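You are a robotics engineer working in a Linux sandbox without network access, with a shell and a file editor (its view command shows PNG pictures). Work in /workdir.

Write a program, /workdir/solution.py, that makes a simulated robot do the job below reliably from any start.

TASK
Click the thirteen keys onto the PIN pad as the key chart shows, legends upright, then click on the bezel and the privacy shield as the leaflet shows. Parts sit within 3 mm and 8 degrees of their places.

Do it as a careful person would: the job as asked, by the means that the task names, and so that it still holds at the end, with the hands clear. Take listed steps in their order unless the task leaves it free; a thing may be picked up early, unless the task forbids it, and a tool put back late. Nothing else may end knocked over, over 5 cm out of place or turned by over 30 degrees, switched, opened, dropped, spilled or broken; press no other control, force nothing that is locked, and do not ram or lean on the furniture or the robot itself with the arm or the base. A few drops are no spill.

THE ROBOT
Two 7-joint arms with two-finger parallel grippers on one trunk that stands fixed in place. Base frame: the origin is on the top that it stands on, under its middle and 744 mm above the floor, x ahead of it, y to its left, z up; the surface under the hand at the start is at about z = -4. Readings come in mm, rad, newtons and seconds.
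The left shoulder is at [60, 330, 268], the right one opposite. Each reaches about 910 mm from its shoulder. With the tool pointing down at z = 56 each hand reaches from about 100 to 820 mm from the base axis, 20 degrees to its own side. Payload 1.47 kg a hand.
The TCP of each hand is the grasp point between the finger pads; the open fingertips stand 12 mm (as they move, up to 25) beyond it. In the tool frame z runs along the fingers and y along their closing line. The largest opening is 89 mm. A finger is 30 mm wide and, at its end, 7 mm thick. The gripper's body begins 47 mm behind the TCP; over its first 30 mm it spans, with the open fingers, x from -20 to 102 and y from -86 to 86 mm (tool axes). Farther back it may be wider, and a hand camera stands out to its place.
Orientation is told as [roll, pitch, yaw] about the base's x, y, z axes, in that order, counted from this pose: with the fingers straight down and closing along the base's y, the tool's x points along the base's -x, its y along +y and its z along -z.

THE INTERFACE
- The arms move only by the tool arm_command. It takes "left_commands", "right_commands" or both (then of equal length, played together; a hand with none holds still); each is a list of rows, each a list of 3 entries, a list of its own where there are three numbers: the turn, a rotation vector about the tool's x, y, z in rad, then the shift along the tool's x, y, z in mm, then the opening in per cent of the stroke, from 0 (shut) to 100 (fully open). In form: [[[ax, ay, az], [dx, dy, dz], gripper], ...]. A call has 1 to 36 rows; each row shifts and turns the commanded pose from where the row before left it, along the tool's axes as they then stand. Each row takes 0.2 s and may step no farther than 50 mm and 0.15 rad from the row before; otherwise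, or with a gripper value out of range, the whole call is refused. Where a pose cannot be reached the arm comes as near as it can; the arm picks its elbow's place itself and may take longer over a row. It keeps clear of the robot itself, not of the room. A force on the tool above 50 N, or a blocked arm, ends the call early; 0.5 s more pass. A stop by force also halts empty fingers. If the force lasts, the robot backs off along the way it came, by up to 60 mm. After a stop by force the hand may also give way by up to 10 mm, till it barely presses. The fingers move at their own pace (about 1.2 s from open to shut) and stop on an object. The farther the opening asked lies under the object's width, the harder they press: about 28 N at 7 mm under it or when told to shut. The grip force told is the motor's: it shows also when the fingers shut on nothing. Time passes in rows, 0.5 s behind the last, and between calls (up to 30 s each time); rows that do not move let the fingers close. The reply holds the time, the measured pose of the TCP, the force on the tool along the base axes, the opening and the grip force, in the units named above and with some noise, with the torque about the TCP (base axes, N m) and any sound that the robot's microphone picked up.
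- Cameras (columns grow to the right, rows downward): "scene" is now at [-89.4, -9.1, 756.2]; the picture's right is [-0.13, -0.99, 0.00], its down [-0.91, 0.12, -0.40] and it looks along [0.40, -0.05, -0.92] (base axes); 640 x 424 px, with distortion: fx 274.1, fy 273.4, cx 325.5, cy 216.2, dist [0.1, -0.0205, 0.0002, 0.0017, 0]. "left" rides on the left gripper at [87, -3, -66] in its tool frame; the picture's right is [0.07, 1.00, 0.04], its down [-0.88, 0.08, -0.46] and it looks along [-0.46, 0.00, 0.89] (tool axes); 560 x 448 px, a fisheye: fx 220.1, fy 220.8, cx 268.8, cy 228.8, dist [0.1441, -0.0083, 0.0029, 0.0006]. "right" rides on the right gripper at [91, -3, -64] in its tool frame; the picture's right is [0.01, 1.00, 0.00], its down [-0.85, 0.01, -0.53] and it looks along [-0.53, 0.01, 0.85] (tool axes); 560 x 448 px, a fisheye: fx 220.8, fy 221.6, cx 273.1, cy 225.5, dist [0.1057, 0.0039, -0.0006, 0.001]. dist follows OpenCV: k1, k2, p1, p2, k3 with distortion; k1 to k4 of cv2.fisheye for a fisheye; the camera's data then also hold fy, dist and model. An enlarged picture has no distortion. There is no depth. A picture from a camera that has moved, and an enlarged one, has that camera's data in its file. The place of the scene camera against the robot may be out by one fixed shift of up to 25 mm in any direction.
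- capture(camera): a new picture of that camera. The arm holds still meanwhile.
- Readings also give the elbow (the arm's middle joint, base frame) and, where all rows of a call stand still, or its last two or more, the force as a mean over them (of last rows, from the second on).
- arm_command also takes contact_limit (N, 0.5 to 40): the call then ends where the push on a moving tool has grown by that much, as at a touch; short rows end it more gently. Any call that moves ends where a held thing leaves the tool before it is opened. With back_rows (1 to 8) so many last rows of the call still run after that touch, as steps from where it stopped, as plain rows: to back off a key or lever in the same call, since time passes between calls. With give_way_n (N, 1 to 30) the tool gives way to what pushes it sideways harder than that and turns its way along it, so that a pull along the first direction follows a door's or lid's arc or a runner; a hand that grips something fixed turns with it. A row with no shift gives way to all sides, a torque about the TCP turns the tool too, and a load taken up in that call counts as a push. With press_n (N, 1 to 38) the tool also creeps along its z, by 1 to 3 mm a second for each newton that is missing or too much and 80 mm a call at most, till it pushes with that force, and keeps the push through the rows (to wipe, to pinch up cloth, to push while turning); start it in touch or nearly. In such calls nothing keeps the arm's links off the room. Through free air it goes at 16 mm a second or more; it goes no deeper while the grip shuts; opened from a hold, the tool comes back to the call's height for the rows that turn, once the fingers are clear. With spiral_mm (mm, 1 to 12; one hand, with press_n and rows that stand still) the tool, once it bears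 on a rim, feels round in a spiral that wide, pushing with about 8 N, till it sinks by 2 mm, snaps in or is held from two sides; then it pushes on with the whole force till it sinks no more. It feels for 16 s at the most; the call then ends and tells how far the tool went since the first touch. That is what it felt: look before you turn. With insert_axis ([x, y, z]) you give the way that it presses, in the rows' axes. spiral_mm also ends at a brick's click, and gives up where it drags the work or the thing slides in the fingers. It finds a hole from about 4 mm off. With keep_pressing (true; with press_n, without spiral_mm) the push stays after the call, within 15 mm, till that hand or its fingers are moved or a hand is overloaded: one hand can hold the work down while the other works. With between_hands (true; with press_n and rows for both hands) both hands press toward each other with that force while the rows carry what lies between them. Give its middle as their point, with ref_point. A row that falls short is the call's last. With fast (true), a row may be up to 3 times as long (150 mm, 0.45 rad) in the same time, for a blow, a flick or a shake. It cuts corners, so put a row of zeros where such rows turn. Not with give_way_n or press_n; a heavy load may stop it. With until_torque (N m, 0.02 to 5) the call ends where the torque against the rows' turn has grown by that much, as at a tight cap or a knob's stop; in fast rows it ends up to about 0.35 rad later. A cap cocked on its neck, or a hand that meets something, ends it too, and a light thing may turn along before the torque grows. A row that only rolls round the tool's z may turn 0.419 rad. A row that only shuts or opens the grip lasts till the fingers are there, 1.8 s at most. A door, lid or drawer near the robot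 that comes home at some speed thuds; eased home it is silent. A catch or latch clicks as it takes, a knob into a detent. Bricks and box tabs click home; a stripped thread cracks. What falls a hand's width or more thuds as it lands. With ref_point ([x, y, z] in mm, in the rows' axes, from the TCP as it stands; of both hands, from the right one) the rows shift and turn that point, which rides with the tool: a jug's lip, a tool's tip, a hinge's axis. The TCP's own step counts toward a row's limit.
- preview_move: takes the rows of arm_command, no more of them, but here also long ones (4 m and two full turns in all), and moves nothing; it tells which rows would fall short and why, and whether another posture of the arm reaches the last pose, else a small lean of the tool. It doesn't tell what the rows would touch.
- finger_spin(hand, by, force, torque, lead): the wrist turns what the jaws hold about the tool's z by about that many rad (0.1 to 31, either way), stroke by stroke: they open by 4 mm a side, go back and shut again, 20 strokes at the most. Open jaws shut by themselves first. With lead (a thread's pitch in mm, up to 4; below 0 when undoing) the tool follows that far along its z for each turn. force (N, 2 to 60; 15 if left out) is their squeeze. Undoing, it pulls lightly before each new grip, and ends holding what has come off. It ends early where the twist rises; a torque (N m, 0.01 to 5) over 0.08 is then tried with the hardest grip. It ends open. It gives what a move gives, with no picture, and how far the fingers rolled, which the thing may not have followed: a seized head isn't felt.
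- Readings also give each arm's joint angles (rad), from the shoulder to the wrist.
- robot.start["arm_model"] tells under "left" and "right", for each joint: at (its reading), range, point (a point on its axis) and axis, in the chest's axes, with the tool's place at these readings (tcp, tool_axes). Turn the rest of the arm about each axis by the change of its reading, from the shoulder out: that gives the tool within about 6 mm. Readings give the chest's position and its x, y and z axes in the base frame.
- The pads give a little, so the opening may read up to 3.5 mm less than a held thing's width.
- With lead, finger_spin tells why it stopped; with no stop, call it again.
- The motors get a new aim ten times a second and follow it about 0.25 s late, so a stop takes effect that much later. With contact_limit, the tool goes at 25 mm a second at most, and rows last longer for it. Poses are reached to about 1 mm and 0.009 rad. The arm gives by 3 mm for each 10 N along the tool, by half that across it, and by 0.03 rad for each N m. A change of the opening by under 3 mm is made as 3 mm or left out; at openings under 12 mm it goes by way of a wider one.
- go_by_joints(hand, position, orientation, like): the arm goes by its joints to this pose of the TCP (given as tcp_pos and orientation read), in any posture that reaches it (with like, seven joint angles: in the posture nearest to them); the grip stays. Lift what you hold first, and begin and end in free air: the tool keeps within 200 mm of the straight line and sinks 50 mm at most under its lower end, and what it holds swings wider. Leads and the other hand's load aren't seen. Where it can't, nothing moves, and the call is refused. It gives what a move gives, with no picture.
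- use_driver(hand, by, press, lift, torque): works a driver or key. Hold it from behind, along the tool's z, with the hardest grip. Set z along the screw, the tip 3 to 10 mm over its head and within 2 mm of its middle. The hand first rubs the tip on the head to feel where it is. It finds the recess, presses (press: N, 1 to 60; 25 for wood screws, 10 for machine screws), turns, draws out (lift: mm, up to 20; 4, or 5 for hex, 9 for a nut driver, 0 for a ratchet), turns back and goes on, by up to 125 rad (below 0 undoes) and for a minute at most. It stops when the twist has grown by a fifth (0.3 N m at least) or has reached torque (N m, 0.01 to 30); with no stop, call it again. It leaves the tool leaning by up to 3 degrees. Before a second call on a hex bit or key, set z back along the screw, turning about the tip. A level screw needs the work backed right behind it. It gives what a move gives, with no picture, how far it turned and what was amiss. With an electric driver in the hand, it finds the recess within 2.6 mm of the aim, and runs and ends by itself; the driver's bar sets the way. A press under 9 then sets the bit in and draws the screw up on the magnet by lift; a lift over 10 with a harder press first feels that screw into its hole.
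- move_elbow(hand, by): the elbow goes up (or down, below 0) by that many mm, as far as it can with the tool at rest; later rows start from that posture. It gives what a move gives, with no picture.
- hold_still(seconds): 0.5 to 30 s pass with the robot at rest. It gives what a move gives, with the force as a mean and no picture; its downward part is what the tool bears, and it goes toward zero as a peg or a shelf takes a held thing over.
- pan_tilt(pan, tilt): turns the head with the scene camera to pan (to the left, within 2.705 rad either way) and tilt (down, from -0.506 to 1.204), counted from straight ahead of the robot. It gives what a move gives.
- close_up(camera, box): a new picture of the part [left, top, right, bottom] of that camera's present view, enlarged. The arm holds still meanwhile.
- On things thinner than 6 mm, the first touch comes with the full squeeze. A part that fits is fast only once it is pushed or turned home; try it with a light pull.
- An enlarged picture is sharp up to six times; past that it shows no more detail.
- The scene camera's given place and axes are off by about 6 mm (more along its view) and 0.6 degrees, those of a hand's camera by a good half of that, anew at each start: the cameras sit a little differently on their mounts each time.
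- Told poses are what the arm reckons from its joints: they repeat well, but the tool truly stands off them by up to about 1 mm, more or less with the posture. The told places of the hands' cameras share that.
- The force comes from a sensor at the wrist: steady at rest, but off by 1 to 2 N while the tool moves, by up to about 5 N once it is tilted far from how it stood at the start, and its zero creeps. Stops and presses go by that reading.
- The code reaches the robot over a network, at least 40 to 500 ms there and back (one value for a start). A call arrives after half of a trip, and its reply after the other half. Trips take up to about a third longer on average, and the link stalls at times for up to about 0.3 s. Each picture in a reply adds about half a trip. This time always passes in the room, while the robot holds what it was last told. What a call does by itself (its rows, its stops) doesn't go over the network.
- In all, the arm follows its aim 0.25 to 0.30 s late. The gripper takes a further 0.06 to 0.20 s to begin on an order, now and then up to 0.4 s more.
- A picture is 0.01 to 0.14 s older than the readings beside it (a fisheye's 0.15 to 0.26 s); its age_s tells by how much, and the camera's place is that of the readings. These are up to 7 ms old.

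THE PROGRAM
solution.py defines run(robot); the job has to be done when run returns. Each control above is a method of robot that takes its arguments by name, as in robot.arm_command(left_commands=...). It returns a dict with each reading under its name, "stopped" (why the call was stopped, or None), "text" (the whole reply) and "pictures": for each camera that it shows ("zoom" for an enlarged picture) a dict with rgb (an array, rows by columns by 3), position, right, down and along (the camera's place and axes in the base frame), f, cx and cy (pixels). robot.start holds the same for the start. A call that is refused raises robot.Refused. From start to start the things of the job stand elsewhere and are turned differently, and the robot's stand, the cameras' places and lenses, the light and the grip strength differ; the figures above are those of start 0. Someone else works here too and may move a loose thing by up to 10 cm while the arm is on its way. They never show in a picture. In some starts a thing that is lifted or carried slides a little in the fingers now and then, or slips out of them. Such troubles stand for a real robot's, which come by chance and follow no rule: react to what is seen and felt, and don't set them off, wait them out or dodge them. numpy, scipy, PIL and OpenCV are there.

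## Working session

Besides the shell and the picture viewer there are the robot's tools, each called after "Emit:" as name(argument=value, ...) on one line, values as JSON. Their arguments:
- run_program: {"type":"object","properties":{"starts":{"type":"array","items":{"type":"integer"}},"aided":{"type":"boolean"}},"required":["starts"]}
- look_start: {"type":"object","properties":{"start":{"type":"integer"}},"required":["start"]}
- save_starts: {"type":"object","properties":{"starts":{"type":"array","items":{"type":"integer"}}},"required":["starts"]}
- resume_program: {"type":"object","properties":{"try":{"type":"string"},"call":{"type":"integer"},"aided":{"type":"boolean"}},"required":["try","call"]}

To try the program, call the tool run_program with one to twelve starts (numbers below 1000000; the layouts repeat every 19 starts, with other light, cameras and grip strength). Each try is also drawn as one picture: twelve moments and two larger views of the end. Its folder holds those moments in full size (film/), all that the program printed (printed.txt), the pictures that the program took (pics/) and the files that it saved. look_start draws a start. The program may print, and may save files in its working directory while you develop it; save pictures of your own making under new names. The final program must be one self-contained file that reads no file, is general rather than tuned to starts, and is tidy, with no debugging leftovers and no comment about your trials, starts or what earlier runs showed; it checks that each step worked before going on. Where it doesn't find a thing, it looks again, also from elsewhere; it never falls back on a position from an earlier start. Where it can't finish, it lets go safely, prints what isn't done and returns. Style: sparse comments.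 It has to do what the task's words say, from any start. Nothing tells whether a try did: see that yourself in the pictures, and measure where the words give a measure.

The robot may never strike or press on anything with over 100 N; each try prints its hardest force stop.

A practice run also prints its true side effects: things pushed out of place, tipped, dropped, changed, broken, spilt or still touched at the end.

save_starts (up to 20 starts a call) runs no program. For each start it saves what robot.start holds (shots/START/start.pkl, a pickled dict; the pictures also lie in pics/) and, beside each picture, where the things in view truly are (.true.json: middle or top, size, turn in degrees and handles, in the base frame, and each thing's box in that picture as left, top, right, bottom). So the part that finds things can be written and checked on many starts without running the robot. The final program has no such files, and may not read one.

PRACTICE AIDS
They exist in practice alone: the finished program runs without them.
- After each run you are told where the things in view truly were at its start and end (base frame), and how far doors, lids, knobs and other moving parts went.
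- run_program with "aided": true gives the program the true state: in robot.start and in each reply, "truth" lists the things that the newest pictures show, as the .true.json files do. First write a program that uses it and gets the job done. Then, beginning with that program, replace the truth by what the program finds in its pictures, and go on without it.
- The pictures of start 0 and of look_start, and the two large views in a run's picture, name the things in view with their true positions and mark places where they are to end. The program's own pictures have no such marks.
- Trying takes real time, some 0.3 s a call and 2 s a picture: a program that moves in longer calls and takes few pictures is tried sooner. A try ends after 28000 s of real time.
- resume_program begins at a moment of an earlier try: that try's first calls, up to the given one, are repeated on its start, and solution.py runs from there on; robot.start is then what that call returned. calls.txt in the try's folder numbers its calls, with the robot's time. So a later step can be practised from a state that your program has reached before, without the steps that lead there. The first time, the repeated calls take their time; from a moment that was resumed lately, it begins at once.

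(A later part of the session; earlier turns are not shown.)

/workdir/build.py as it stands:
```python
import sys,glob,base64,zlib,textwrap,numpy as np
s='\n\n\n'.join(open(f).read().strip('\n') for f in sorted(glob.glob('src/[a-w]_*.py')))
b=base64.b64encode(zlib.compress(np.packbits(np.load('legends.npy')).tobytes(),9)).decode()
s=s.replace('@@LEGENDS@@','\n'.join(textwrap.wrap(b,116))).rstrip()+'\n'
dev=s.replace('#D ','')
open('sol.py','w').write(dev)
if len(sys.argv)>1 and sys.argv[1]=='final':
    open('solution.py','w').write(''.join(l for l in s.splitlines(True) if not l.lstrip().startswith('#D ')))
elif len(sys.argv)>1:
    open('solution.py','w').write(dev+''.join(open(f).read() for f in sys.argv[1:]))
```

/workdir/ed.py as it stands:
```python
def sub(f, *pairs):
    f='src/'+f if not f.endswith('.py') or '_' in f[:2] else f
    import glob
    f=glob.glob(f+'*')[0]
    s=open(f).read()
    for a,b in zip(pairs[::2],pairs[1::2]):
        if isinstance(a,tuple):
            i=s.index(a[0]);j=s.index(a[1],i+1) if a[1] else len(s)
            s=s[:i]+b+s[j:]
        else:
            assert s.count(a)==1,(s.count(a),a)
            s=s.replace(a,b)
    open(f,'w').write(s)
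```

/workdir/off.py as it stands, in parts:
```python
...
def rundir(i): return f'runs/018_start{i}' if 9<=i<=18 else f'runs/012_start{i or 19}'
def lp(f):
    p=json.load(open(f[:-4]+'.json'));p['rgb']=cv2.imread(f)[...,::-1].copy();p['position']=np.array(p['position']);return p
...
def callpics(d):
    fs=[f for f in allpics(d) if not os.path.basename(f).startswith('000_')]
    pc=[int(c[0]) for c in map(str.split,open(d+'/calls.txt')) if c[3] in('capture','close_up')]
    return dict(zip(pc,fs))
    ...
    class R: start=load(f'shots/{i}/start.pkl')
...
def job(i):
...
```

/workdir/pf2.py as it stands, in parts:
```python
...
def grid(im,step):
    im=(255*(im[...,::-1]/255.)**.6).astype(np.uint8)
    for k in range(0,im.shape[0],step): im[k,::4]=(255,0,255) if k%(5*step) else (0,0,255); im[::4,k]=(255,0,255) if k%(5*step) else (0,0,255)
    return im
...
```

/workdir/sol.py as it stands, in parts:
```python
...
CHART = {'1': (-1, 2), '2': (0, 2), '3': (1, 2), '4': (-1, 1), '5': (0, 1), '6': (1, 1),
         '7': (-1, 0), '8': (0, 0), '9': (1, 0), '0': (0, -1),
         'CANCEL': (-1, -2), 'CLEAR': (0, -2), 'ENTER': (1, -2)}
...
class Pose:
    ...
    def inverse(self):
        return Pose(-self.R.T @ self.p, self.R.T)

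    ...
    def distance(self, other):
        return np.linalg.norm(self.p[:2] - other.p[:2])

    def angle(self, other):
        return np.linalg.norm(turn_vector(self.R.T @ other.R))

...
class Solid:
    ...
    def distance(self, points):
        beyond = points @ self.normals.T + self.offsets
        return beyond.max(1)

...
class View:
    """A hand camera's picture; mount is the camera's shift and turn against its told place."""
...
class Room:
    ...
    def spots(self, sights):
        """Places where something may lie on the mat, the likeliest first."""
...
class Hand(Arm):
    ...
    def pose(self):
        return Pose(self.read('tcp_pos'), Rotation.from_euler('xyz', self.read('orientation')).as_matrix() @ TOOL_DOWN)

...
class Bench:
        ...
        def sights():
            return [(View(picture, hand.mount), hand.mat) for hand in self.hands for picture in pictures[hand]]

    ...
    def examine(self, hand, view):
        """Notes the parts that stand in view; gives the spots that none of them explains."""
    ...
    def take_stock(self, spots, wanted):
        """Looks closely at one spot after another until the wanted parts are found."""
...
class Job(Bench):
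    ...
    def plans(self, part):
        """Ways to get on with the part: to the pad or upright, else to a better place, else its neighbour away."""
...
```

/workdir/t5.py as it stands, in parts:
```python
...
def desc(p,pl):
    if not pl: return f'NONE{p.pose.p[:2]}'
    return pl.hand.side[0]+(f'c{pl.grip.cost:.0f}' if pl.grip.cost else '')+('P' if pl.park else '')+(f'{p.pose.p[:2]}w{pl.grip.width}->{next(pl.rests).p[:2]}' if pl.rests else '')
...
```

View /workdir/pics/m.png

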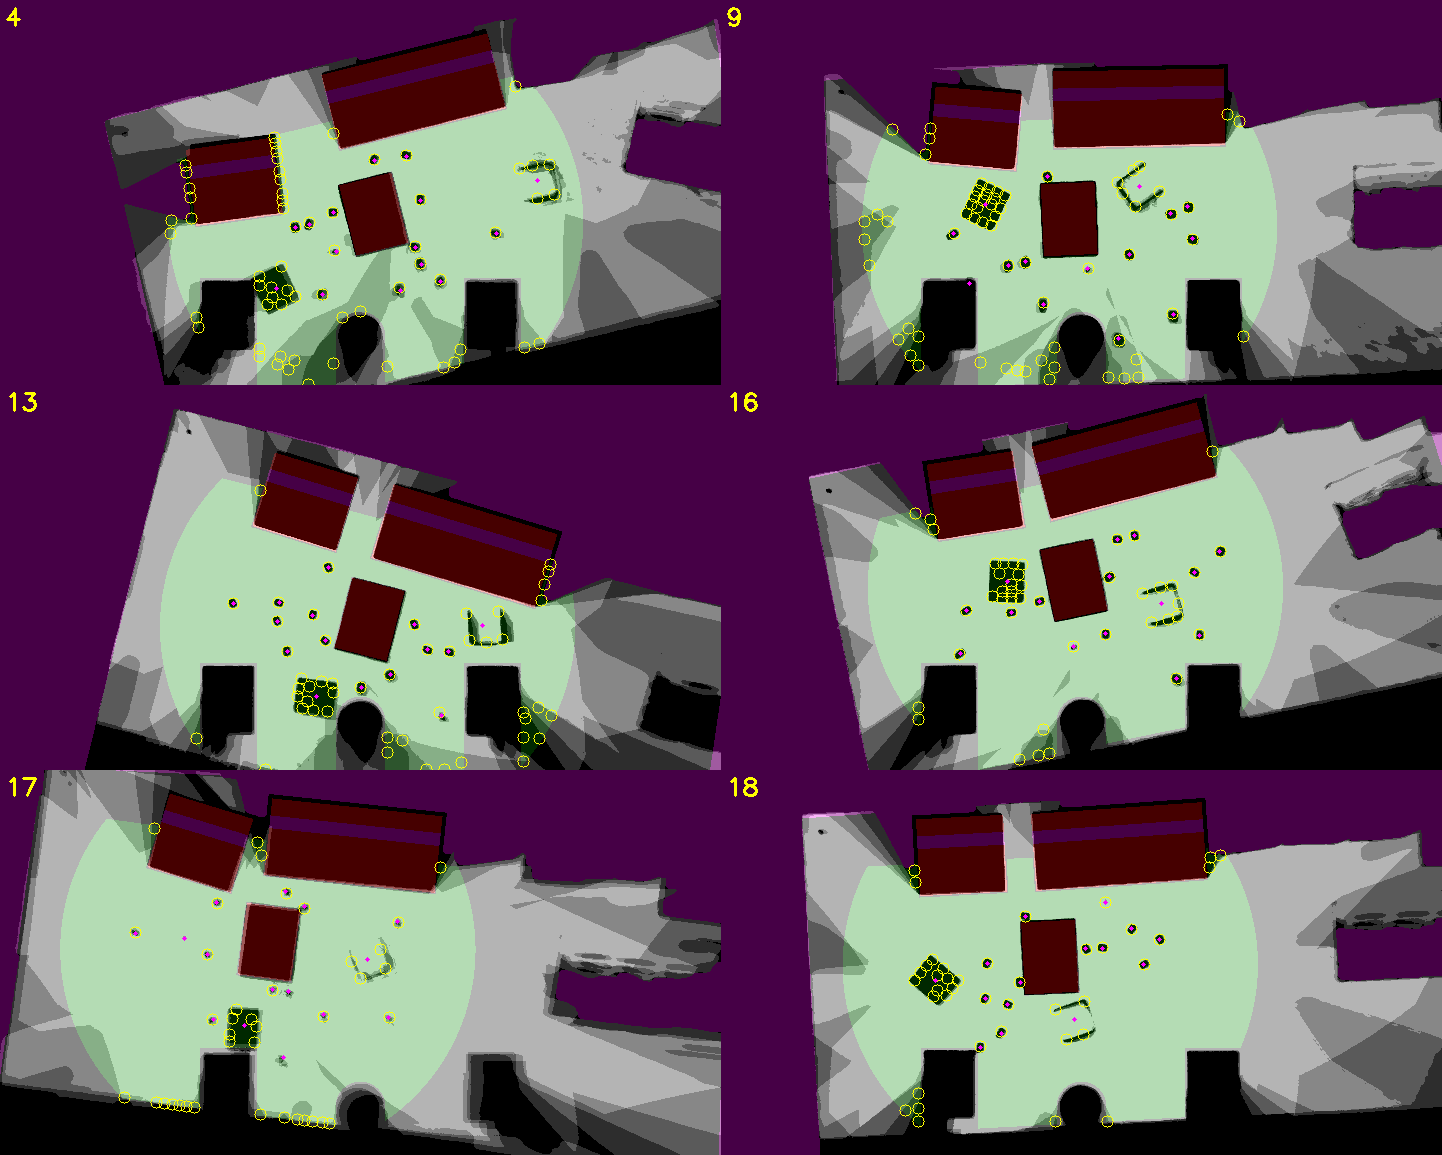

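```bash
cd /workdir && cat > /tmp/e.py <<'EOF'
from ed import sub
sub('c_', "self.open = area & ~plates & (np.hypot(x.clip(0), y) > 62)", "self.open = area & ~plates & (np.hypot(x.clip(0), y) > 62) & (x > -55)",
"(self.grid @ normal < end - 10)", "(self.grid @ normal < end - 20)",
"self.plate_spots = list(self.grid[::5, ::5][rims[::5, ::5]])", "self.plate_spots = sorted(self.grid[::5, ::5][rims[::5, ::5]], key=lambda spot: np.linalg.norm(spot - middle))")
sub('g_', """        # What is missed here is searched for when its turn comes.
        with contextlib.suppress(Setback):
            self.take_stock(self.room.spots(sights()) + self.room.plate_spots, self.parts)
""", """        spots = sorted(self.room.spots(sights()), key=lambda spot: self.pad.distance(Pose(spot)) > 380)
        # What is missed here is searched for when its turn comes.
        with contextlib.suppress(Setback):
            self.take_stock(spots + self.room.plate_spots, self.parts)
""")
EOF
PYTHONPATH=. python3 /tmp/e.py && python3 build.py && cat > t31.py <<'EOF'
from off import *
from t5 import desc
for i in map(int,sys.argv[1:]):
    j=job(i);t=time.time();o=[]
    for p in j.parts:
        for p.leeway in (0,3,6):
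            pl=next(j.plans(p),None)
            if pl: break
        s=desc(p,pl)
        if len(s)>3 or p.leeway: o.append(f'{p.name}:{"L%d"%p.leeway if p.leeway else ""}'+s)
        p.fitted=True;p.pose=j.pad@p.seat
    print(i,' '.join(o),round(time.time()-t),[[p.p.round().astype(int).tolist() for p,_ in h.parks[:1]] for h in j.hands],[len(h.parks) for h in j.hands])
EOF
cat > t32.py <<'EOF'
from off import *
for i in map(int,sys.argv[1:]):
    j=job(i);T={p.name:p.pose for p in j.parts};cp=callpics(rundir(i));bad=[];seen=collections.Counter();t=time.time()
    for k,f in cp.items():
        if not 66<k<180 or 'zoom' not in f: continue
        p=lp(f)
        if p['position'][2]<250: 
            if k>90: break
            continue
        cam=Pose(p['position'],Rotation.from_matrix(np.stack([p['right'],p['down'],p['along']],1)).as_matrix())
        h=min(j.hands,key=lambda h:(cam@h.camera.inverse()).R[2,2])
        for q in j.keys: q.pose=None
        for q in j.covers: q.fitted=True
        with contextlib.redirect_stdout(io.StringIO()): j.examine(h,View(p,h.mount))
        for q in j.keys:
            if q.pose:
                if q.pose.distance(T[q.name])<12 and q.pose.angle(T[q.name])<.2: seen[q.name]+=1
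                else: bad.append((k,q.name,round(q.pose.distance(T[q.name]))))
    print(i,'missing',[n for n in CHART if not seen[n]],'false',bad,round(time.time()-t))
EOF
(python3 t31.py $(seq 0 18) > /tmp/a.txt 2>&1 &) ; python3 t32.py $(seq 0 18) | tr '\n' '|'; sleep 20; cat /tmp/a.txt
```

```text
0 missing [] false [] 12|1 missing [] false [] 10|2 missing [] false [(79, 'CANCEL', 2)] 12|3 missing [] false [] 10|4 missing [] false [] 16|5 missing [] false [] 10|6 missing [] false [] 9|7 missing [] false [] 7|8 missing [] false [] 15|9 missing [] false [] 24|10 missing [] false [] 12|11 missing [] false [] 11|12 missing [] false [] 17|13 missing [] false [] 11|14 missing [] false [] 12|15 missing [] false [] 11|16 missing [] false [] 10|17 missing [] false [] 17|18 missing [] false [] 10|0  4 [[[393, -398, 500]], [[393, 398, 500]]] [2, 2]
1 2:rc16[ 106. -238.]w12->[200. -60.] 0:lc7[248. 402.]w12->[240. 140.] 12 [[[393, -398, 500]], [[393, 398, 500]]] [2, 2]
2 1:rc6[456.  46.]w17->[200.  20.] 9 [[[393, -398, 500]], [[393, 398, 500]]] [2, 2]
3 CLEAR:rc7[448. -18.]w12->[320. 100.] 8 [[[393, -398, 500]], [[393, 398, 500]]] [2, 2]
4 0:lc3P bezel:lc21[119. 211.]w3->[200. 100.] 6 [[[393, -398, 500]], [[393, 397, 500]]] [2, 2]
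5 7:rc9[ 244. -392.]w12->[280.  20.] 9 [[[393, -398, 500]], [[400, 330, 500]]] [2, 2]
6  5 [[[393, -398, 500]], [[393, 397, 500]]] [2, 2]
7 1:lc13[93.  5.]w17->[200.  20.] 3:lc24[141. 284.]w17->[200. 100.] 9:lc6[420.  72.]w17->[320. 100.] shield:rc7[ 284. -394.]w82.6->[ 320. -180.] 18 [[[393, -397, 500]], [[393, 398, 500]]] [2, 2]
8 4:rc3P 9:L3r 12 [[[393, -397, 500]], [[393, 398, 500]]] [2, 2]
9 4:rc7[400.  84.]w12->[320. 140.] 6:rc18[  54. -229.]w12->[ 280. -100.] 9:rc9P[133. 281.]w12->[240. 140.] 19 [[[393, -398, 500]], [[393, 398, 500]]] [2, 2]
10 2:lc9[245. 387.]w12->[280. -60.] 8 [[[393, -398, 500]], [[393, 398, 500]]] [2, 2]
11 ENTER:rc13[ 131. -229.]w12->[240. -20.] shield:lc3P 9 [[[393, -398, 500]], [[393, 397, 500]]] [2, 2]
12 ENTER:rc13[ 178. -351.]w17->[200. -60.] shield:rc16[ 167. -433.]w82.6->[160. -60.] 10 [[[393, -398, 500]], [[398, 364, 500]]] [2, 2]
13 CLEAR:rc24[85. -3.]w17->[240. 100.] ENTER:rc13[  16. -202.]w17->[ 160. -100.] bezel:rc3P 11 [[[393, -398, 500]], [[398, 364, 500]]] [2, 2]
14 6:lc16[165. 359.]w12->[240.  20.] 8 [[[393, -397, 500]], [[393, 398, 500]]] [2, 2]
15  4 [[[393, -398, 500]], [[393, 397, 500]]] [2, 2]
16 0:lc16[171. 303.]w12->[200. 100.] CANCEL:rc16[ 107. -237.]w12->[200. -60.] 12 [[[393, -397, 500]], [[393, 398, 500]]] [2, 2]
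17 7:lc10[218. 368.]w17->[280. -20.] 8 [[[393, -398, 500]], [[393, 398, 500]]] [2, 2]
18 9:rc3P CANCEL:lc6[310. 153.]w17->[280. -60.] 8 [[[393, -398, 500]], [[393, 398, 500]]] [2, 2]
```

```bash
cd /workdir && ls && wc -l src/* && cat src/a_head.py src/b_vision.py
```

```text
build.py
cal0r.npy
e1.py
ed.py
fitpad.py
geo.py
kin.py
legends.npy
lib0.py
mkleg.py
mont.py
off.py
orth.py
pf2.py
pfit.py
pics
rec.py
runs
shots
show.py
sol.py
solution.py
src
src_v2
src_v3
src_v4
src_v5
st.py
start0
t10.py
t11.py
t12.py
t13.py
t14.py
t15.py
t16.py
t17.py
t18.py
t19.py
t2.py
t20.py
t21.py
t22.py
t23.py
t24.py
t25.py
t26.py
t27.py
t28.py
t29.py
t3.py
t30.py
t31.py
t32.py
t4.py
t5.py
t6.py
t7.py
t8.py
t9.py
tri1.py
tv.py
x1.py
x_drop.py
  209 src/a_head.py
  235 src/b_vision.py
  148 src/c_room.py
  123 src/d_arm.py
  251 src/e_hand.py
  155 src/f_parts.py
  324 src/g_job.py
  294 src/h_job.py
 1739 total
"""Assembles the PIN pad: thirteen keys, then the bezel, then the privacy shield. Lengths in mm, angles in rad."""
import base64
import collections
import contextlib
import itertools
import re
import time
import zlib

import cv2
import numpy as np
from scipy import ndimage
from scipy.optimize import least_squares
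from scipy.spatial import ConvexHull
from scipy.spatial.transform import Rotation

# The key chart in the leaflet's order: name -> (column, row), rows counting toward the display.
CHART = {'1': (-1, 2), '2': (0, 2), '3': (1, 2), '4': (-1, 1), '5': (0, 1), '6': (1, 1),
         '7': (-1, 0), '8': (0, 0), '9': (1, 0), '0': (0, -1),
         'CANCEL': (-1, -2), 'CLEAR': (0, -2), 'ENTER': (1, -2)}
SLOTS = {name: (22. * i, 17. * j) for name, (i, j) in CHART.items()}
LIGHT_LEGENDS = ('CANCEL', 'ENTER')
PAD_HEIGHT = 30.
KEY_HEIGHT = 11.

# One-bit drawings of the legends in the chart's order, 96 x 64 px for 14.4 x 9.6 mm.
LEGEND_BITS = '''
@@LEGENDS@@
'''

UP = np.array([0., 0., 1.])
LEVEL = np.array([1., 1., 0.])
TOOL_DOWN = np.diag([-1., 1., -1.])


class Setback(Exception):
    """A step did not work; it may work when tried afresh."""


class DeadEnd(Setback):
    """Trying again is of no use until something else has changed."""


# ---------------------------------------------------------------- geometry

def turn(vector):
    return cv2.Rodrigues(np.array(vector, float))[0]


def turn_vector(matrix):
    return Rotation.from_matrix(matrix).as_rotvec()


def wrap(angle):
    return (angle + np.pi) % (2 * np.pi) - np.pi


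def unit(vectors):
    return vectors / (np.linalg.norm(vectors, axis=-1, keepdims=True) + 1e-12)


def circle(radius, count=12):
    angles = np.arange(count) * 2 * np.pi / count
    return radius * np.stack([np.cos(angles), np.sin(angles), 0 * angles], 1)


def box(x0, x1, y0, y1, z0, z1):
    return list(itertools.product((x0, x1), (y0, y1), (z0, z1)))


class Pose:
    def __init__(self, p=(0, 0, 0), R=np.eye(3)):
        self.p, self.R = np.array(p, float), R

    @staticmethod
    def flat(p, yaw):
        return Pose(p, turn(UP * yaw))

    def __matmul__(self, other):
        return Pose(self(other.p), self.R @ other.R)

    def __call__(self, points):
        return np.asarray(points, float) @ self.R.T + self.p

    def inverse(self):
        return Pose(-self.R.T @ self.p, self.R.T)

    def shifted(self, by):
        return Pose(self.p + by, self.R)

    def at_height(self, z):
        return Pose([*self.p[:2], z], self.R)

    def toward(self, other, share):
        return Pose(self.p + share * (other.p - self.p), self.R @ turn(share * turn_vector(self.R.T @ other.R)))

    def distance(self, other):
        return np.linalg.norm(self.p[:2] - other.p[:2])

    def angle(self, other):
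        return np.linalg.norm(turn_vector(self.R.T @ other.R))

    @property
    def tilt(self):
        return np.arccos(min(self.R[2, 2], 1))

    @property
    def yaw(self):
        return np.arctan2(-self.R[0, 1], self.R[1, 1])


class Solid:
    """A convex body, given by its corners."""

    def __init__(self, corners):
        self.corners = np.array(corners, float)
        planes = np.unique(ConvexHull(self.corners).equations.round(6), axis=0)
        self.normals, self.offsets = planes[:, :3], planes[:, 3]

    def distance(self, points):
        beyond = points @ self.normals.T + self.offsets
        return beyond.max(1)

    def hides(self, points, eye):
        slope = unit(eye - points) @ self.normals.T + 1e-12
        reach = -(points @ self.normals.T + self.offsets + .1) / slope
        return np.where(slope < 0, reach, 0).max(1).clip(0) < np.where(slope > 0, reach, 1e9).min(1)


class Shape:
    """A part in its own frame: the edges that a camera sees and the solids that it is made of."""

    def __init__(self, edges, solids, step):
        points, tangents = [], []
        for a, b in np.array(edges, float):
            count = max(2, int(np.linalg.norm(b - a) / step))
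            points += [a + (b - a) * (k + .5) / count for k in range(count)]
            tangents += [unit(b - a)] * count
        self.points, self.tangents = np.array(points), np.array(tangents)
        self.solids = [Solid(corners) for corners in solids]
        self.corners = np.vstack(solids)
        self.middle = (self.corners.min(0) + self.corners.max(0)) / 2
        self.radius = np.hypot(*self.points[:, :2].T).max()

    def seen_from(self, eye):
        shown = ~np.any([solid.hides(self.points, eye) for solid in self.solids], 0)
        return self.points[shown], self.tangents[shown]

    def distance(self, points):
        return np.min([solid.distance(points) for solid in self.solids], 0)


def outline(x, y, z, half_x, half_y, corner):
    return ([((x - half_x + corner, y + s * half_y, z), (x + half_x - corner, y + s * half_y, z)) for s in (-1, 1)]
            + [((x + s * half_x, y - half_y + corner, z), (x + s * half_x, y + half_y - corner, z)) for s in (-1, 1)])


def pad_shape():
    edges, solids = outline(0, 0, 0, 33, 43, 2), []
    for x, y in SLOTS.values():
        edges += outline(x, y, .5, 6, 4.5, .5)
        solids.append(box(x - 3.5, x + 3.5, y - 2.2, y + 2.2, 0, 6))
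    return Shape(edges, solids, 2.5)


def key_solids():
    body = (box(-8.5, 8.5, -4.5, 4.5, 1.4, KEY_HEIGHT - 1) + box(-7, 7, -6, 6, 1.4, KEY_HEIGHT - 1)
            + box(-7.7, 7.7, -5.2, 5.2, 1.4, KEY_HEIGHT))
    return [body, box(-10, 10, -7, 7, 0, .7)]


def key_shape():
    return Shape(outline(0, 0, KEY_HEIGHT, 7.8, 5.3, 1.5) + outline(0, 0, .7, 10, 7, 1.5), key_solids(), .8)


def fallen_key_shape(lying=Pose()):
    """A key with the edges that show from any side."""
    edges = outline(0, 0, KEY_HEIGHT - .3, 8.1, 5.6, 1.5) + outline(0, 0, .3, 10, 7, 1.5) + outline(0, 0, 0, 4.2, 2.9, .5)
    edges += [((x, y, 2.5), (x, y, KEY_HEIGHT - 1)) for x in (-8.1, 8.1) for y in (-5.6, 5.6)]
    return Shape(lying(edges), [lying(solid) for solid in key_solids()], .8)


def bezel_shape():
    edges = outline(0, 2, 6, 42, 50, 5) + outline(0, 2, 0, 42, 50, 5)
    for x, y in SLOTS.values():
        edges += outline(x, y, 6, 8.9, 6.4, 2)
    rim = [(0, 6), (0, 16), (1.4, 16), (3, 13), (3, 6)]
    solids = [box(-42, 42, -48, 52, 0, 6), [(x, 45 + d, z) for d, z in rim for x in (-37, 37)]]
    edges += [((-33, 45 + d, z), (33, 45 + d, z)) for d, z in rim]
    for s in (-1, 1):
        edges += [((s * (35 + d), -32, z), (s * (35 + d), 43, z)) for d, z in rim]
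        solids.append([(s * (35 + d), y, z) for d, z in rim for y in (-34, 48)])
    return Shape(edges, solids, 3.5)


def shield_shape():
    side = [(-44, 0), (-44, 16), (-14, 36), (34.5, 36), (44.5, 16), (44.5, 0)]
    edges = [((-37, y, z), (37, y, z)) for y in (41.6, 44.5) for z in (0, 14.8)]
    solids = [box(-39, 39, 41.6, 44.5, 0, 14.8)]
    for s in (-1, 1):
        faces = (s * 38.25, s * 41.3)
        edges += [((x, *side[k - 1]), (x, *side[k])) for x in faces for k in range(6)]
        solids += [[(x, *corner) for x in faces for corner in side], box(s * 34, s * 38.25, -44, -41, 0, 12)]
    return Shape(edges, solids, 2.5)


PAD, KEY, BEZEL, SHIELD = pad_shape(), key_shape(), bezel_shape(), shield_shape()


# ---------------------------------------------------------------- pictures

class View:
    """A hand camera's picture; mount is the camera's shift and turn against its told place."""

    def __init__(self, picture, mount):
        axes = np.stack([picture['right'], picture['down'], picture['along']], 1)
        self.picture, self.rgb = picture, picture['rgb']
        self.eye = picture['position'] + axes @ mount[:3]
        self.axes = axes @ turn(mount[3:])

    def project(self, points):
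        lens = self.picture
        x, y, z = np.moveaxis((points - self.eye) @ self.axes, -1, 0)
        if lens.get('model') == 'fisheye':
            radius = np.hypot(x, y) + 1e-9
            angle = np.arctan2(radius, z)
            scale = angle * np.polyval([*lens['dist'][::-1], 1], np.minimum(angle, 1.3) ** 2) / radius
        else:
            scale = 1 / np.maximum(z, 1e-3)
        return np.stack([lens['f'] * x * scale + lens['cx'], lens.get('fy', lens['f']) * y * scale + lens['cy']], -1)

    def shows(self, pixels, border=0):
        size = np.array(self.rgb.shape[1::-1])
        return ((pixels >= border) & (pixels <= size - 1 - border)).all(-1)

    def sample(self, pixels, image=None):
        pixels = np.clip(pixels, -9, 9999).astype(np.float32)
        return cv2.remap(self.rgb if image is None else image, pixels, None, cv2.INTER_LINEAR,
                         borderMode=cv2.BORDER_REPLICATE)

    def pixel_size(self, point):
        return np.linalg.norm(point - self.eye) / self.picture['f']

    def flat(self, grid):
        """The picture as it falls on a grid of points, and which of them it covers."""
        pixels = self.project(grid)
        coarser = np.linalg.norm(grid[0, 1] - grid[0, 0]) / self.pixel_size(np.r_[self.eye[:2], grid[0, 0, 2]])
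        image = self.rgb.astype(np.float32)
        return self.sample(pixels, blur(image, .4 * coarser) if coarser > 1.5 else image), self.shows(pixels)


def blur(image, sigma):
    return cv2.GaussianBlur(np.asarray(image, np.float32), (0, 0), sigma)


def plane_grid(pose, half_x, half_y, step):
    x, y = np.meshgrid(*[np.arange(-round(half / step), round(half / step) + 1) * step for half in (half_x, half_y)])
    return pose(np.stack([x, y, 0 * x], -1))


def peaks(response, threshold, spacing):
    rows, columns = np.nonzero((response > threshold) & (response == ndimage.maximum_filter(response, spacing)))
    return sorted(zip(rows, columns), key=lambda cell: -response[cell])


class EdgeMap:
    """The directions of a picture's edges on the level plane through centre; one of strength faint counts half."""

    def __init__(self, view, shape, centre, reach, faint=12):
        self.eye, self.shape, self.centre = view.eye, shape, centre
        self.step = step = min(1.5, shape.radius / 25)
        self.margin = margin = int(shape.radius * 1.7 / step) + 2
        grid = plane_grid(Pose(centre), reach + margin * step, reach + margin * step, step)
        self.places = grid[margin:-margin, margin:-margin]
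        image, shown = view.flat(grid)
        image = blur(np.sqrt(image + 10), .6)
        slope = cv2.Sobel(image, -1, 1, 0) + 1j * cv2.Sobel(image, -1, 0, 1)
        doubled = -(slope ** 2).sum(-1) * shown
        doubled = blur(np.dstack([doubled.real, doubled.imag]), .6)
        self.field = doubled / (np.linalg.norm(doubled, axis=-1, keepdims=True) + faint)

    def shadows(self, points):
        """Where the points are seen on the plane, in steps from the centre."""
        rays = points - self.eye
        return (self.eye + rays * (self.centre[2] - self.eye[2]) / rays[:, 2:] - self.centre)[:, :2] / self.step

    def cells(self, points, half):
        return tuple(np.clip(np.round(self.shadows(points)).astype(int) + half, 0, 2 * half).T[::-1])

    def agreement(self, pose):
        """How well the shape's edges agree when it is shifted from this pose at the centre to each of the places."""
        points, tangents = self.shape.seen_from(pose.inverse()(self.eye))
        angle = 2 * np.arctan2(*(self.shadows(pose(points + tangents)) - self.shadows(pose(points))).T[::-1])
        template = np.zeros((2 * self.margin + 1, 2 * self.margin + 1, 2), np.float32)
        np.add.at(template, self.cells(pose(points), self.margin), np.stack([np.cos(angle), np.sin(angle)], 1) / len(points))
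        return cv2.matchTemplate(self.field, template, cv2.TM_CCORR)


def distinct(results, count, angle):
    """The best of the scored poses that differ in their turn."""
    best = []
    for score, pose in sorted(results, key=lambda result: -result[0]):
        if len(best) < count and all(pose.angle(other) > angle for _, other in best):
            best.append((score, pose))
    return best


def search_shape(view, shape, centre, reach, yaws):
    """The level poses near centre in which the shape's edges agree best with those of the picture."""
    edges, results = EdgeMap(view, shape, centre, reach), []
    for yaw in yaws:
        _, score, _, (u, v) = cv2.minMaxLoc(edges.agreement(Pose.flat(centre, yaw)))
        results.append((score, Pose.flat(edges.places[v, u], yaw)))
    return distinct(results, 3, .25)


def attitudes(tilt, yaw, step):
    """Evenly spread turns up to this tilt and yaw."""
    leans = [lean for angle in np.arange(0, tilt + step / 2, step)
             for lean in circle(angle, max(1, round(2 * np.pi * np.sin(angle) / step)))]
    return [turn(lean) @ turn(UP * angle) for lean in leans for angle in np.arange(0, yaw - step / 2, step)]


def locate_anyhow(views, shape, places, turns):
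    """Agreement and pose of a shape that is seen from several sides, with its middle at one of the places."""
    centre = (places.min(0) + places.max(0)) / 2
    reach = np.ptp(places, axis=0) / 2
    maps = [EdgeMap(view, shape, centre, reach[:2].max() + .7 * reach[2], faint=2) for view in views]
    cells = [np.ravel_multi_index(edges.cells(places, len(edges.places) // 2), edges.places.shape[:2]) for edges in maps]

    def best_place(R):
        pose = Pose(-R @ shape.middle, R)
        agreements = [edges.agreement(pose.shifted(centre)) for edges in maps]
        scores = np.mean([(.2 * each + .8 * cv2.dilate(each, None)).take(cell) for each, cell in zip(agreements, cells)], 0)
        return scores.max(), pose.shifted(places[scores.argmax()])

    results = map(best_place, turns)
    for count, spread in ((16, .1), (6, .05), (3, .025)):
        results = [best_place(turn(change) @ pose.R) for _, pose in distinct(results, count, spread)
                   for change in itertools.product((0, spread, -spread), repeat=3)]
    return distinct(results, 1, 0)[0]


def find_edges(view, image, points, tangents, reach):
    """For each point the strongest edge across its tangent within reach pixels: pixel, normal and validity."""
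    pixels = view.project(points)
    along = unit(view.project(points + .1 * tangents) - pixels)
    across = along[:, ::-1] * [-1, 1]
    steps = np.arange(-round(2 * reach) - 2, round(2 * reach) + 3) / 2
    line = pixels[:, None] + steps[:, None] * across[:, None]
    profile = np.mean([view.sample(line + k * along[:, None], image) for k in (-3, -1.5, 0, 1.5, 3)], 0)
    strength = np.linalg.norm(profile[:, 4:] - profile[:, :-4], axis=2)
    index = strength[:, 1:-1].argmax(1) + 1
    before, peak, after = (strength[np.arange(len(index)), index + k] for k in (-1, 0, 1))
    offset = steps[index + 2] + np.clip(.25 * (before - after) / np.minimum(before - 2 * peak + after, -1e-6), -.5, .5)
    valid = (peak > 5) & (peak >= before) & (peak >= after) & view.shows(pixels, reach + 3)
    return pixels + offset[:, None] * across, across, valid


def fit_shape(view, shape, guess, reach, height_doubt, tilt_doubt=1e-4):
    """Refines a pose that is right within reach. Gives the share of the edges that were found, and the pose."""
    def pose_of(x):
        return Pose(guess.p + x[:3], turn(x[3:]) @ guess.R)

    image = blur(view.rgb, .7)
    size = view.pixel_size(guess.p)
    doubt = np.array([10, 10, height_doubt, tilt_doubt, tilt_doubt, .3])
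    x = np.zeros(6)
    for span in np.geomspace(max(reach / size, 2.5), 2.5, 5):
        pose = pose_of(x)
        points, tangents = shape.seen_from(pose.inverse()(view.eye))
        found, normals, valid = find_edges(view, image, pose(points), tangents @ pose.R.T, span)

        def misfit(x):
            return ((view.project(pose_of(x)(points)) - found) * normals).sum(1)[valid]

        def residuals(x):
            error = misfit(x)
            return np.r_[error / (1 + (4 * error / span) ** 2) ** .38, x / doubt]

        x = least_squares(residuals, x, x_scale='jac', max_nfev=12).x
    return (abs(misfit(x)) < max(1., .25 / size)).sum() / len(points), pose_of(x)


def locate_shape(view, shape, centre, reach, yaws=np.radians(range(0, 360, 4)), height_doubt=5., tilt_doubt=1e-4):
    fits = [fit_shape(view, shape, guess, min(3, shape.radius / 10), height_doubt, tilt_doubt)
            for _, guess in search_shape(view, shape, centre, reach, yaws)]
    return max(fits, key=lambda fit: fit[0])


def without_shading(image):
    return image - blur(image, 5)


def legend_drawings():
    bits = np.unpackbits(np.frombuffer(zlib.decompress(base64.b64decode(LEGEND_BITS)), np.uint8))
    drawings = {}
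    for name, ink in zip(CHART, bits.reshape(len(CHART), 64, 96)):
        ink = cv2.resize(blur(ink[::-1], 1.7)[1:-1, 3:-3], (45, 31), interpolation=cv2.INTER_AREA)
        ink = ink if name.isdigit() else ink[6:-6]
        drawings[name] = without_shading(ink if name in LIGHT_LEGENDS else -ink)
    return drawings


LEGENDS = legend_drawings()


def match_legends(view, key, reach, turns, names):
    """For each name the best likeness and pose of that key, within reach and the turns of the given pose."""
    top = key @ Pose(UP * KEY_HEIGHT)
    grey = np.log(blur(cv2.cvtColor(view.rgb, cv2.COLOR_RGB2GRAY), max(.3, .2 / view.pixel_size(top.p))) + 20)
    grid = plane_grid(Pose(), reach + 6.6, reach + 4.5, .3)
    best = {name: (-1., key, None) for name in names}
    for angle in turns:
        face = top @ Pose.flat((0, 0, 0), angle)
        patch = view.sample(view.project(face(grid)), grey)
        for name in names:
            _, score, _, (u, v) = cv2.minMaxLoc(cv2.matchTemplate(patch, LEGENDS[name], cv2.TM_CCOEFF_NORMED))
            rows, columns = LEGENDS[name].shape
            cutting = patch[v:v + rows, u:u + columns]
            if score > best[name][0] and cutting.std() > .02:
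                best[name] = score, face @ Pose(grid[v + rows // 2, u + columns // 2] - UP * KEY_HEIGHT), cutting
    return {name: (-1. if cutting is None else np.corrcoef(without_shading(cutting).flat, LEGENDS[name].flat)[0, 1], pose)
            for name, (_, pose, cutting) in best.items()}


def read_key(view, key, reach, turns=np.radians(range(0, 360, 8)), names=CHART):
    """Likeness, name and pose of the key that stands near the given pose."""
    rough = match_legends(view, key, reach, turns, names)
    readings = []
    for name in sorted(rough, key=lambda name: -rough[name][0])[:3]:
        score, pose = match_legends(view, rough[name][1], .9, np.radians(range(-6, 7)), [name])[name]
        readings.append((score, name, pose))
    return max(readings, key=lambda reading: reading[0])


def changed_places(before, after, grid, radius):
    """The grid's points round which two views from the same place differ, the most changed first."""
    (a, in_a), (b, in_b) = before.flat(grid), after.flat(grid)
    ratio = np.log((blur(b, 1) + 30) / (blur(a, 1) + 30))
    ratio -= np.median(ratio[in_a & in_b], 0)
    changed = (abs(ratio).max(-1) / .15 - .5).clip(0, 1) * (in_a & in_b)
    sigma = .4 * radius / np.linalg.norm(grid[0, 1] - grid[0, 0])
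    return [grid[cell] for cell in peaks(blur(changed, sigma), .25, int(5 * sigma))]
```

```bash
cd /workdir && cat src/f_parts.py
```

```text
# ---------------------------------------------------------------- parts

class Grip:
    """The tool's pose in a part's frame. The fingers close to width +- play, with their ends running through
    the point bite, slide away from their middle. They still hold if they stop short of that by spare."""

    def __init__(self, bite, yaw, width, pitch=0., slide=0., play=2.5, spare=1.8, cost=0.):
        R = turn(UP * yaw) @ turn((0, pitch, 0)) @ TOOL_DOWN
        self.pose = Pose(bite - R @ (slide, 0, fingertip(width)), R)
        self.width, self.play, self.spare = width, play, spare
        self.opening = float(np.clip(1.05 * width + play + 5, 16, FULL_OPENING))
        self.cost = cost + 20 * abs(pitch) + abs(slide) / 2
        self.kind = round(width / 3), round(bite[2]), pitch, slide

    def fits(self, gap):
        return abs(gap - self.width) < self.play


def grips_at(bite, yaw, width, slides=(0,), pitches=(), corner=9, **more):
    """Grips from both sides that reach down to the bite: slid along the fingers' width, or leaning near their corner."""
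    variants = [(0, slide) for slide in slides] + [(s * pitch, s * (corner - 15)) for pitch in pitches for s in (1, -1)]
    return [Grip(bite + corner * np.sin(abs(pitch)) * UP, yaw + half_turn, width, pitch, slide, **more)
            for pitch, slide in variants for half_turn in (0, np.pi)]


# One way for a part to lie. Its grips take it to the pad, or right it if it has fallen; spare grips only move it.
Stance = collections.namedtuple('Stance', 'shape grips spare_grips')
# A part in a hand, with its pose in the tool's frame.
Hold = collections.namedtuple('Hold', 'part grip pose')
# park is where the other arm waits. Without rests the part goes to the pad, else to the first of them in reach.
Plan = collections.namedtuple('Plan', 'part hand grip park rests')

QUARTER = np.pi / 2
PITCHES = (.2, .35, .5, .65)
SEARCH_PATTERN = ((0, 0, 0), (1.1, 0, 0), (-1.1, 0, 0), (0, 1, 0), (0, -1, 0),
                  (0, 0, .02), (0, 0, -.02), (2.3, 0, 0), (-2.3, 0, 0))
RIGHTING = 1.25
PATIENCE = 8


KEY_SIDES = ((0, 12), (QUARTER, 17))
STANDING_KEY = Stance(KEY, [grip for yaw, width in KEY_SIDES for grip in grips_at((0, 0, 6.2), yaw, width, (0, 6, -6))],
                      [grip for yaw, width in KEY_SIDES for skew in (0, .3, -.3)
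                       for z, *ways in ((3, (0, 6, -6), PITCHES, 9), (3, (12, -12), (.35, .6), 3), (1.3, (), [.18], 26))
                       for grip in grips_at(z * UP, yaw + skew, width, *ways, spare=z + .7, cost=25 * abs(skew))])
STANDING_BEZEL = Stance(BEZEL, grips_at((0, 4, 8), QUARTER, 76, (0, 6, -6)),
                        [grip for bite, yaw, width, cost in (((0, 4, 7.5), QUARTER, 76, 0), ((0, 46.5, 7.5), 0, 3, 8),
                                                             ((36.5, 4, 7.5), QUARTER, 3, 8), ((-36.5, 4, 7.5), QUARTER, 3, 8))
                         for grip in grips_at(bite, yaw, width, (0, 16, -16), PITCHES, cost=cost)])
STANDING_SHIELD = Stance(SHIELD, grips_at((0, 10, 22), QUARTER, 82.6, (0, 6, -6)),
                         [grip for bite, yaw, width, cost in (((0, 10, 18), QUARTER, 82.6, 0), ((0, 43, 4), 0, 3, 8),
                                                              ((39.8, 6, 18), QUARTER, 3, 8), ((-39.8, 6, 18), QUARTER, 3, 8))
                          for grip in grips_at(bite, yaw, width, (0, 16, -16), PITCHES, cost=cost)])


def fallen_key(pose):
    """Stance and level pose of a key that lies anyhow. It is righted by being picked up with the hand leaning
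    one way and set down with the hand leaning the other way."""
    corners = pose(KEY.corners)
    level = Pose(pose(KEY.middle)).at_height(corners[:, 2].min())
    highest = pose(KEY.middle)[2] - level.p[2] + 3
    grips, spare_grips = [], []
    for axis in pose.R.T[abs(pose.R[2]) < .72]:
        yaw, width = np.arctan2(-axis[0], axis[1]), np.ptp(corners @ axis) - 1
        for grip in (Grip(8 * UP, side, width, -.6, 3, play=4, spare=4) for side in (yaw, yaw + np.pi)):
            if Pose(R=turn(RIGHTING * grip.pose.R[:, 1]) @ pose.R).tilt < pose.tilt - 1:
                grips.append(grip)
        for z in np.linspace(3, highest - 1.5, 3):
            spare_grips += grips_at(z * UP, yaw, width, (0, 7, -7, 13, -13), (.35, .6), 4,
                                    play=4, spare=highest - z, cost=z + 25 * abs(axis[2]))
    return Stance(fallen_key_shape(level.inverse() @ pose), grips, spare_grips), level


class Part:
    """seat is its place in the pad's frame. It is clear of the pad at the height clear above that, about to
    engage at entry and engaged under engaged; it is pressed at the point crown with the fingers press_gap apart."""

    def __init__(self, name, standing, seat, clear, entry, engaged, crown, press_gap):
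        self.name, self.standing, self.seat = name, standing, Pose(seat)
        self.clear, self.entry, self.engaged = clear, entry, engaged
        self.crown, self.press_gap = np.array(crown, float), press_gap
        self.is_key = name in CHART
        self.stance, self.pose, self.lost_at = standing, None, None
        self.fitted, self.presses, self.leeway = False, 0, 0
        self.failures = collections.Counter()

    def __str__(self):
        return f'key {self.name}' if self.is_key else self.name

    @property
    def shape(self):
        return self.stance.shape

    @property
    def stands(self):
        return self.stance is self.standing

    def lose(self, place):
        self.stance, self.pose, self.lost_at, self.fitted = self.standing, None, place, False

    def find_astray(self, views, places):
        """Notes how it lies if views from several sides show it with its middle at one of the places."""
        if self.is_key:
            score, pose = locate_anyhow(views, fallen_key_shape(), places, attitudes(np.pi, np.pi, np.pi / 12))
            if score > .66:
                self.stance, self.pose = fallen_key(pose)
        else:
            score, pose = locate_anyhow(views, self.shape, places, attitudes(.7, 2 * np.pi, np.pi / 20))
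            if score > .58:
                self.stance, self.pose = self.standing._replace(grips=[]), pose
        #D print('  astray', self.name, round(score, 2), pose(self.standing.shape.middle).round(1), np.degrees([pose.yaw, pose.tilt]).round(), len(views), len(places))

    def measure(self, view, guess, reach):
        """Its pose if the view shows it standing near the guess, else None."""
        if self.is_key:
            score, name, pose = read_key(view, guess, reach, np.radians([-8, 0, 8]))
            #D if name != self.name or score < .8: print('  measure', self, name, round(score, 2))
            return pose if name == self.name and score > .68 else None
        level = locate_shape(view, self.shape, guess.p, reach, guess.yaw + np.radians(range(-8, 9, 2)), .5)
        leaning = max((fit_shape(view, self.shape, pose, 4, 5, .1) for pose in (guess, level[1])), key=lambda fit: fit[0])
        share, pose = leaning if leaning[0] > level[0] + .08 else level
        #D print('  measure', self, round(level[0], 2), round(leaning[0], 2), pose.p.round(1), np.degrees(pose.tilt).round(1))
        return pose if share > .5 else None

    def follow(self, view, expected, reach):
        """Updates its pose from a closer view, in which it has to lie much as expected."""
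        self.pose = self.measure(view, expected, reach)
        if not self.pose:
            self.lose(expected.p)
        if not self.pose or self.pose.distance(expected) > reach or self.pose.angle(expected) > .2:
            raise Setback(f'the {self} does not lie as expected')


def all_parts():
    keys = [Part(name, STANDING_KEY, (*SLOTS[name], 1.3), clear=15, entry=7.5, engaged=5.8,
                 crown=(0, 0, KEY_HEIGHT), press_gap=0) for name in CHART]
    bezel = Part('bezel', STANDING_BEZEL, (0, 0, 0), clear=22, entry=16, engaged=7, crown=(0, 2, 16), press_gap=63.5)
    shield = Part('shield', STANDING_SHIELD, (0, 6.67, 6), clear=22, entry=15, engaged=7, crown=(0, 0, 36), press_gap=71)
    return keys, [bezel, shield]


def in_place(pose, seat):
    return bool(pose) and pose.distance(seat) < 3 and pose.angle(seat) < np.radians(8)


def backed(pose, by):
    return pose @ Pose((0, 0, -by))


def hover(pose, table):
    """Back along the fingers from a gripping pose, then up to where they and their load pass over everything loose."""
    pose = backed(pose, np.clip(table + 115 - pose.p[2], 45, 90))
    return pose.at_height(max(pose.p[2], table + 105))
```

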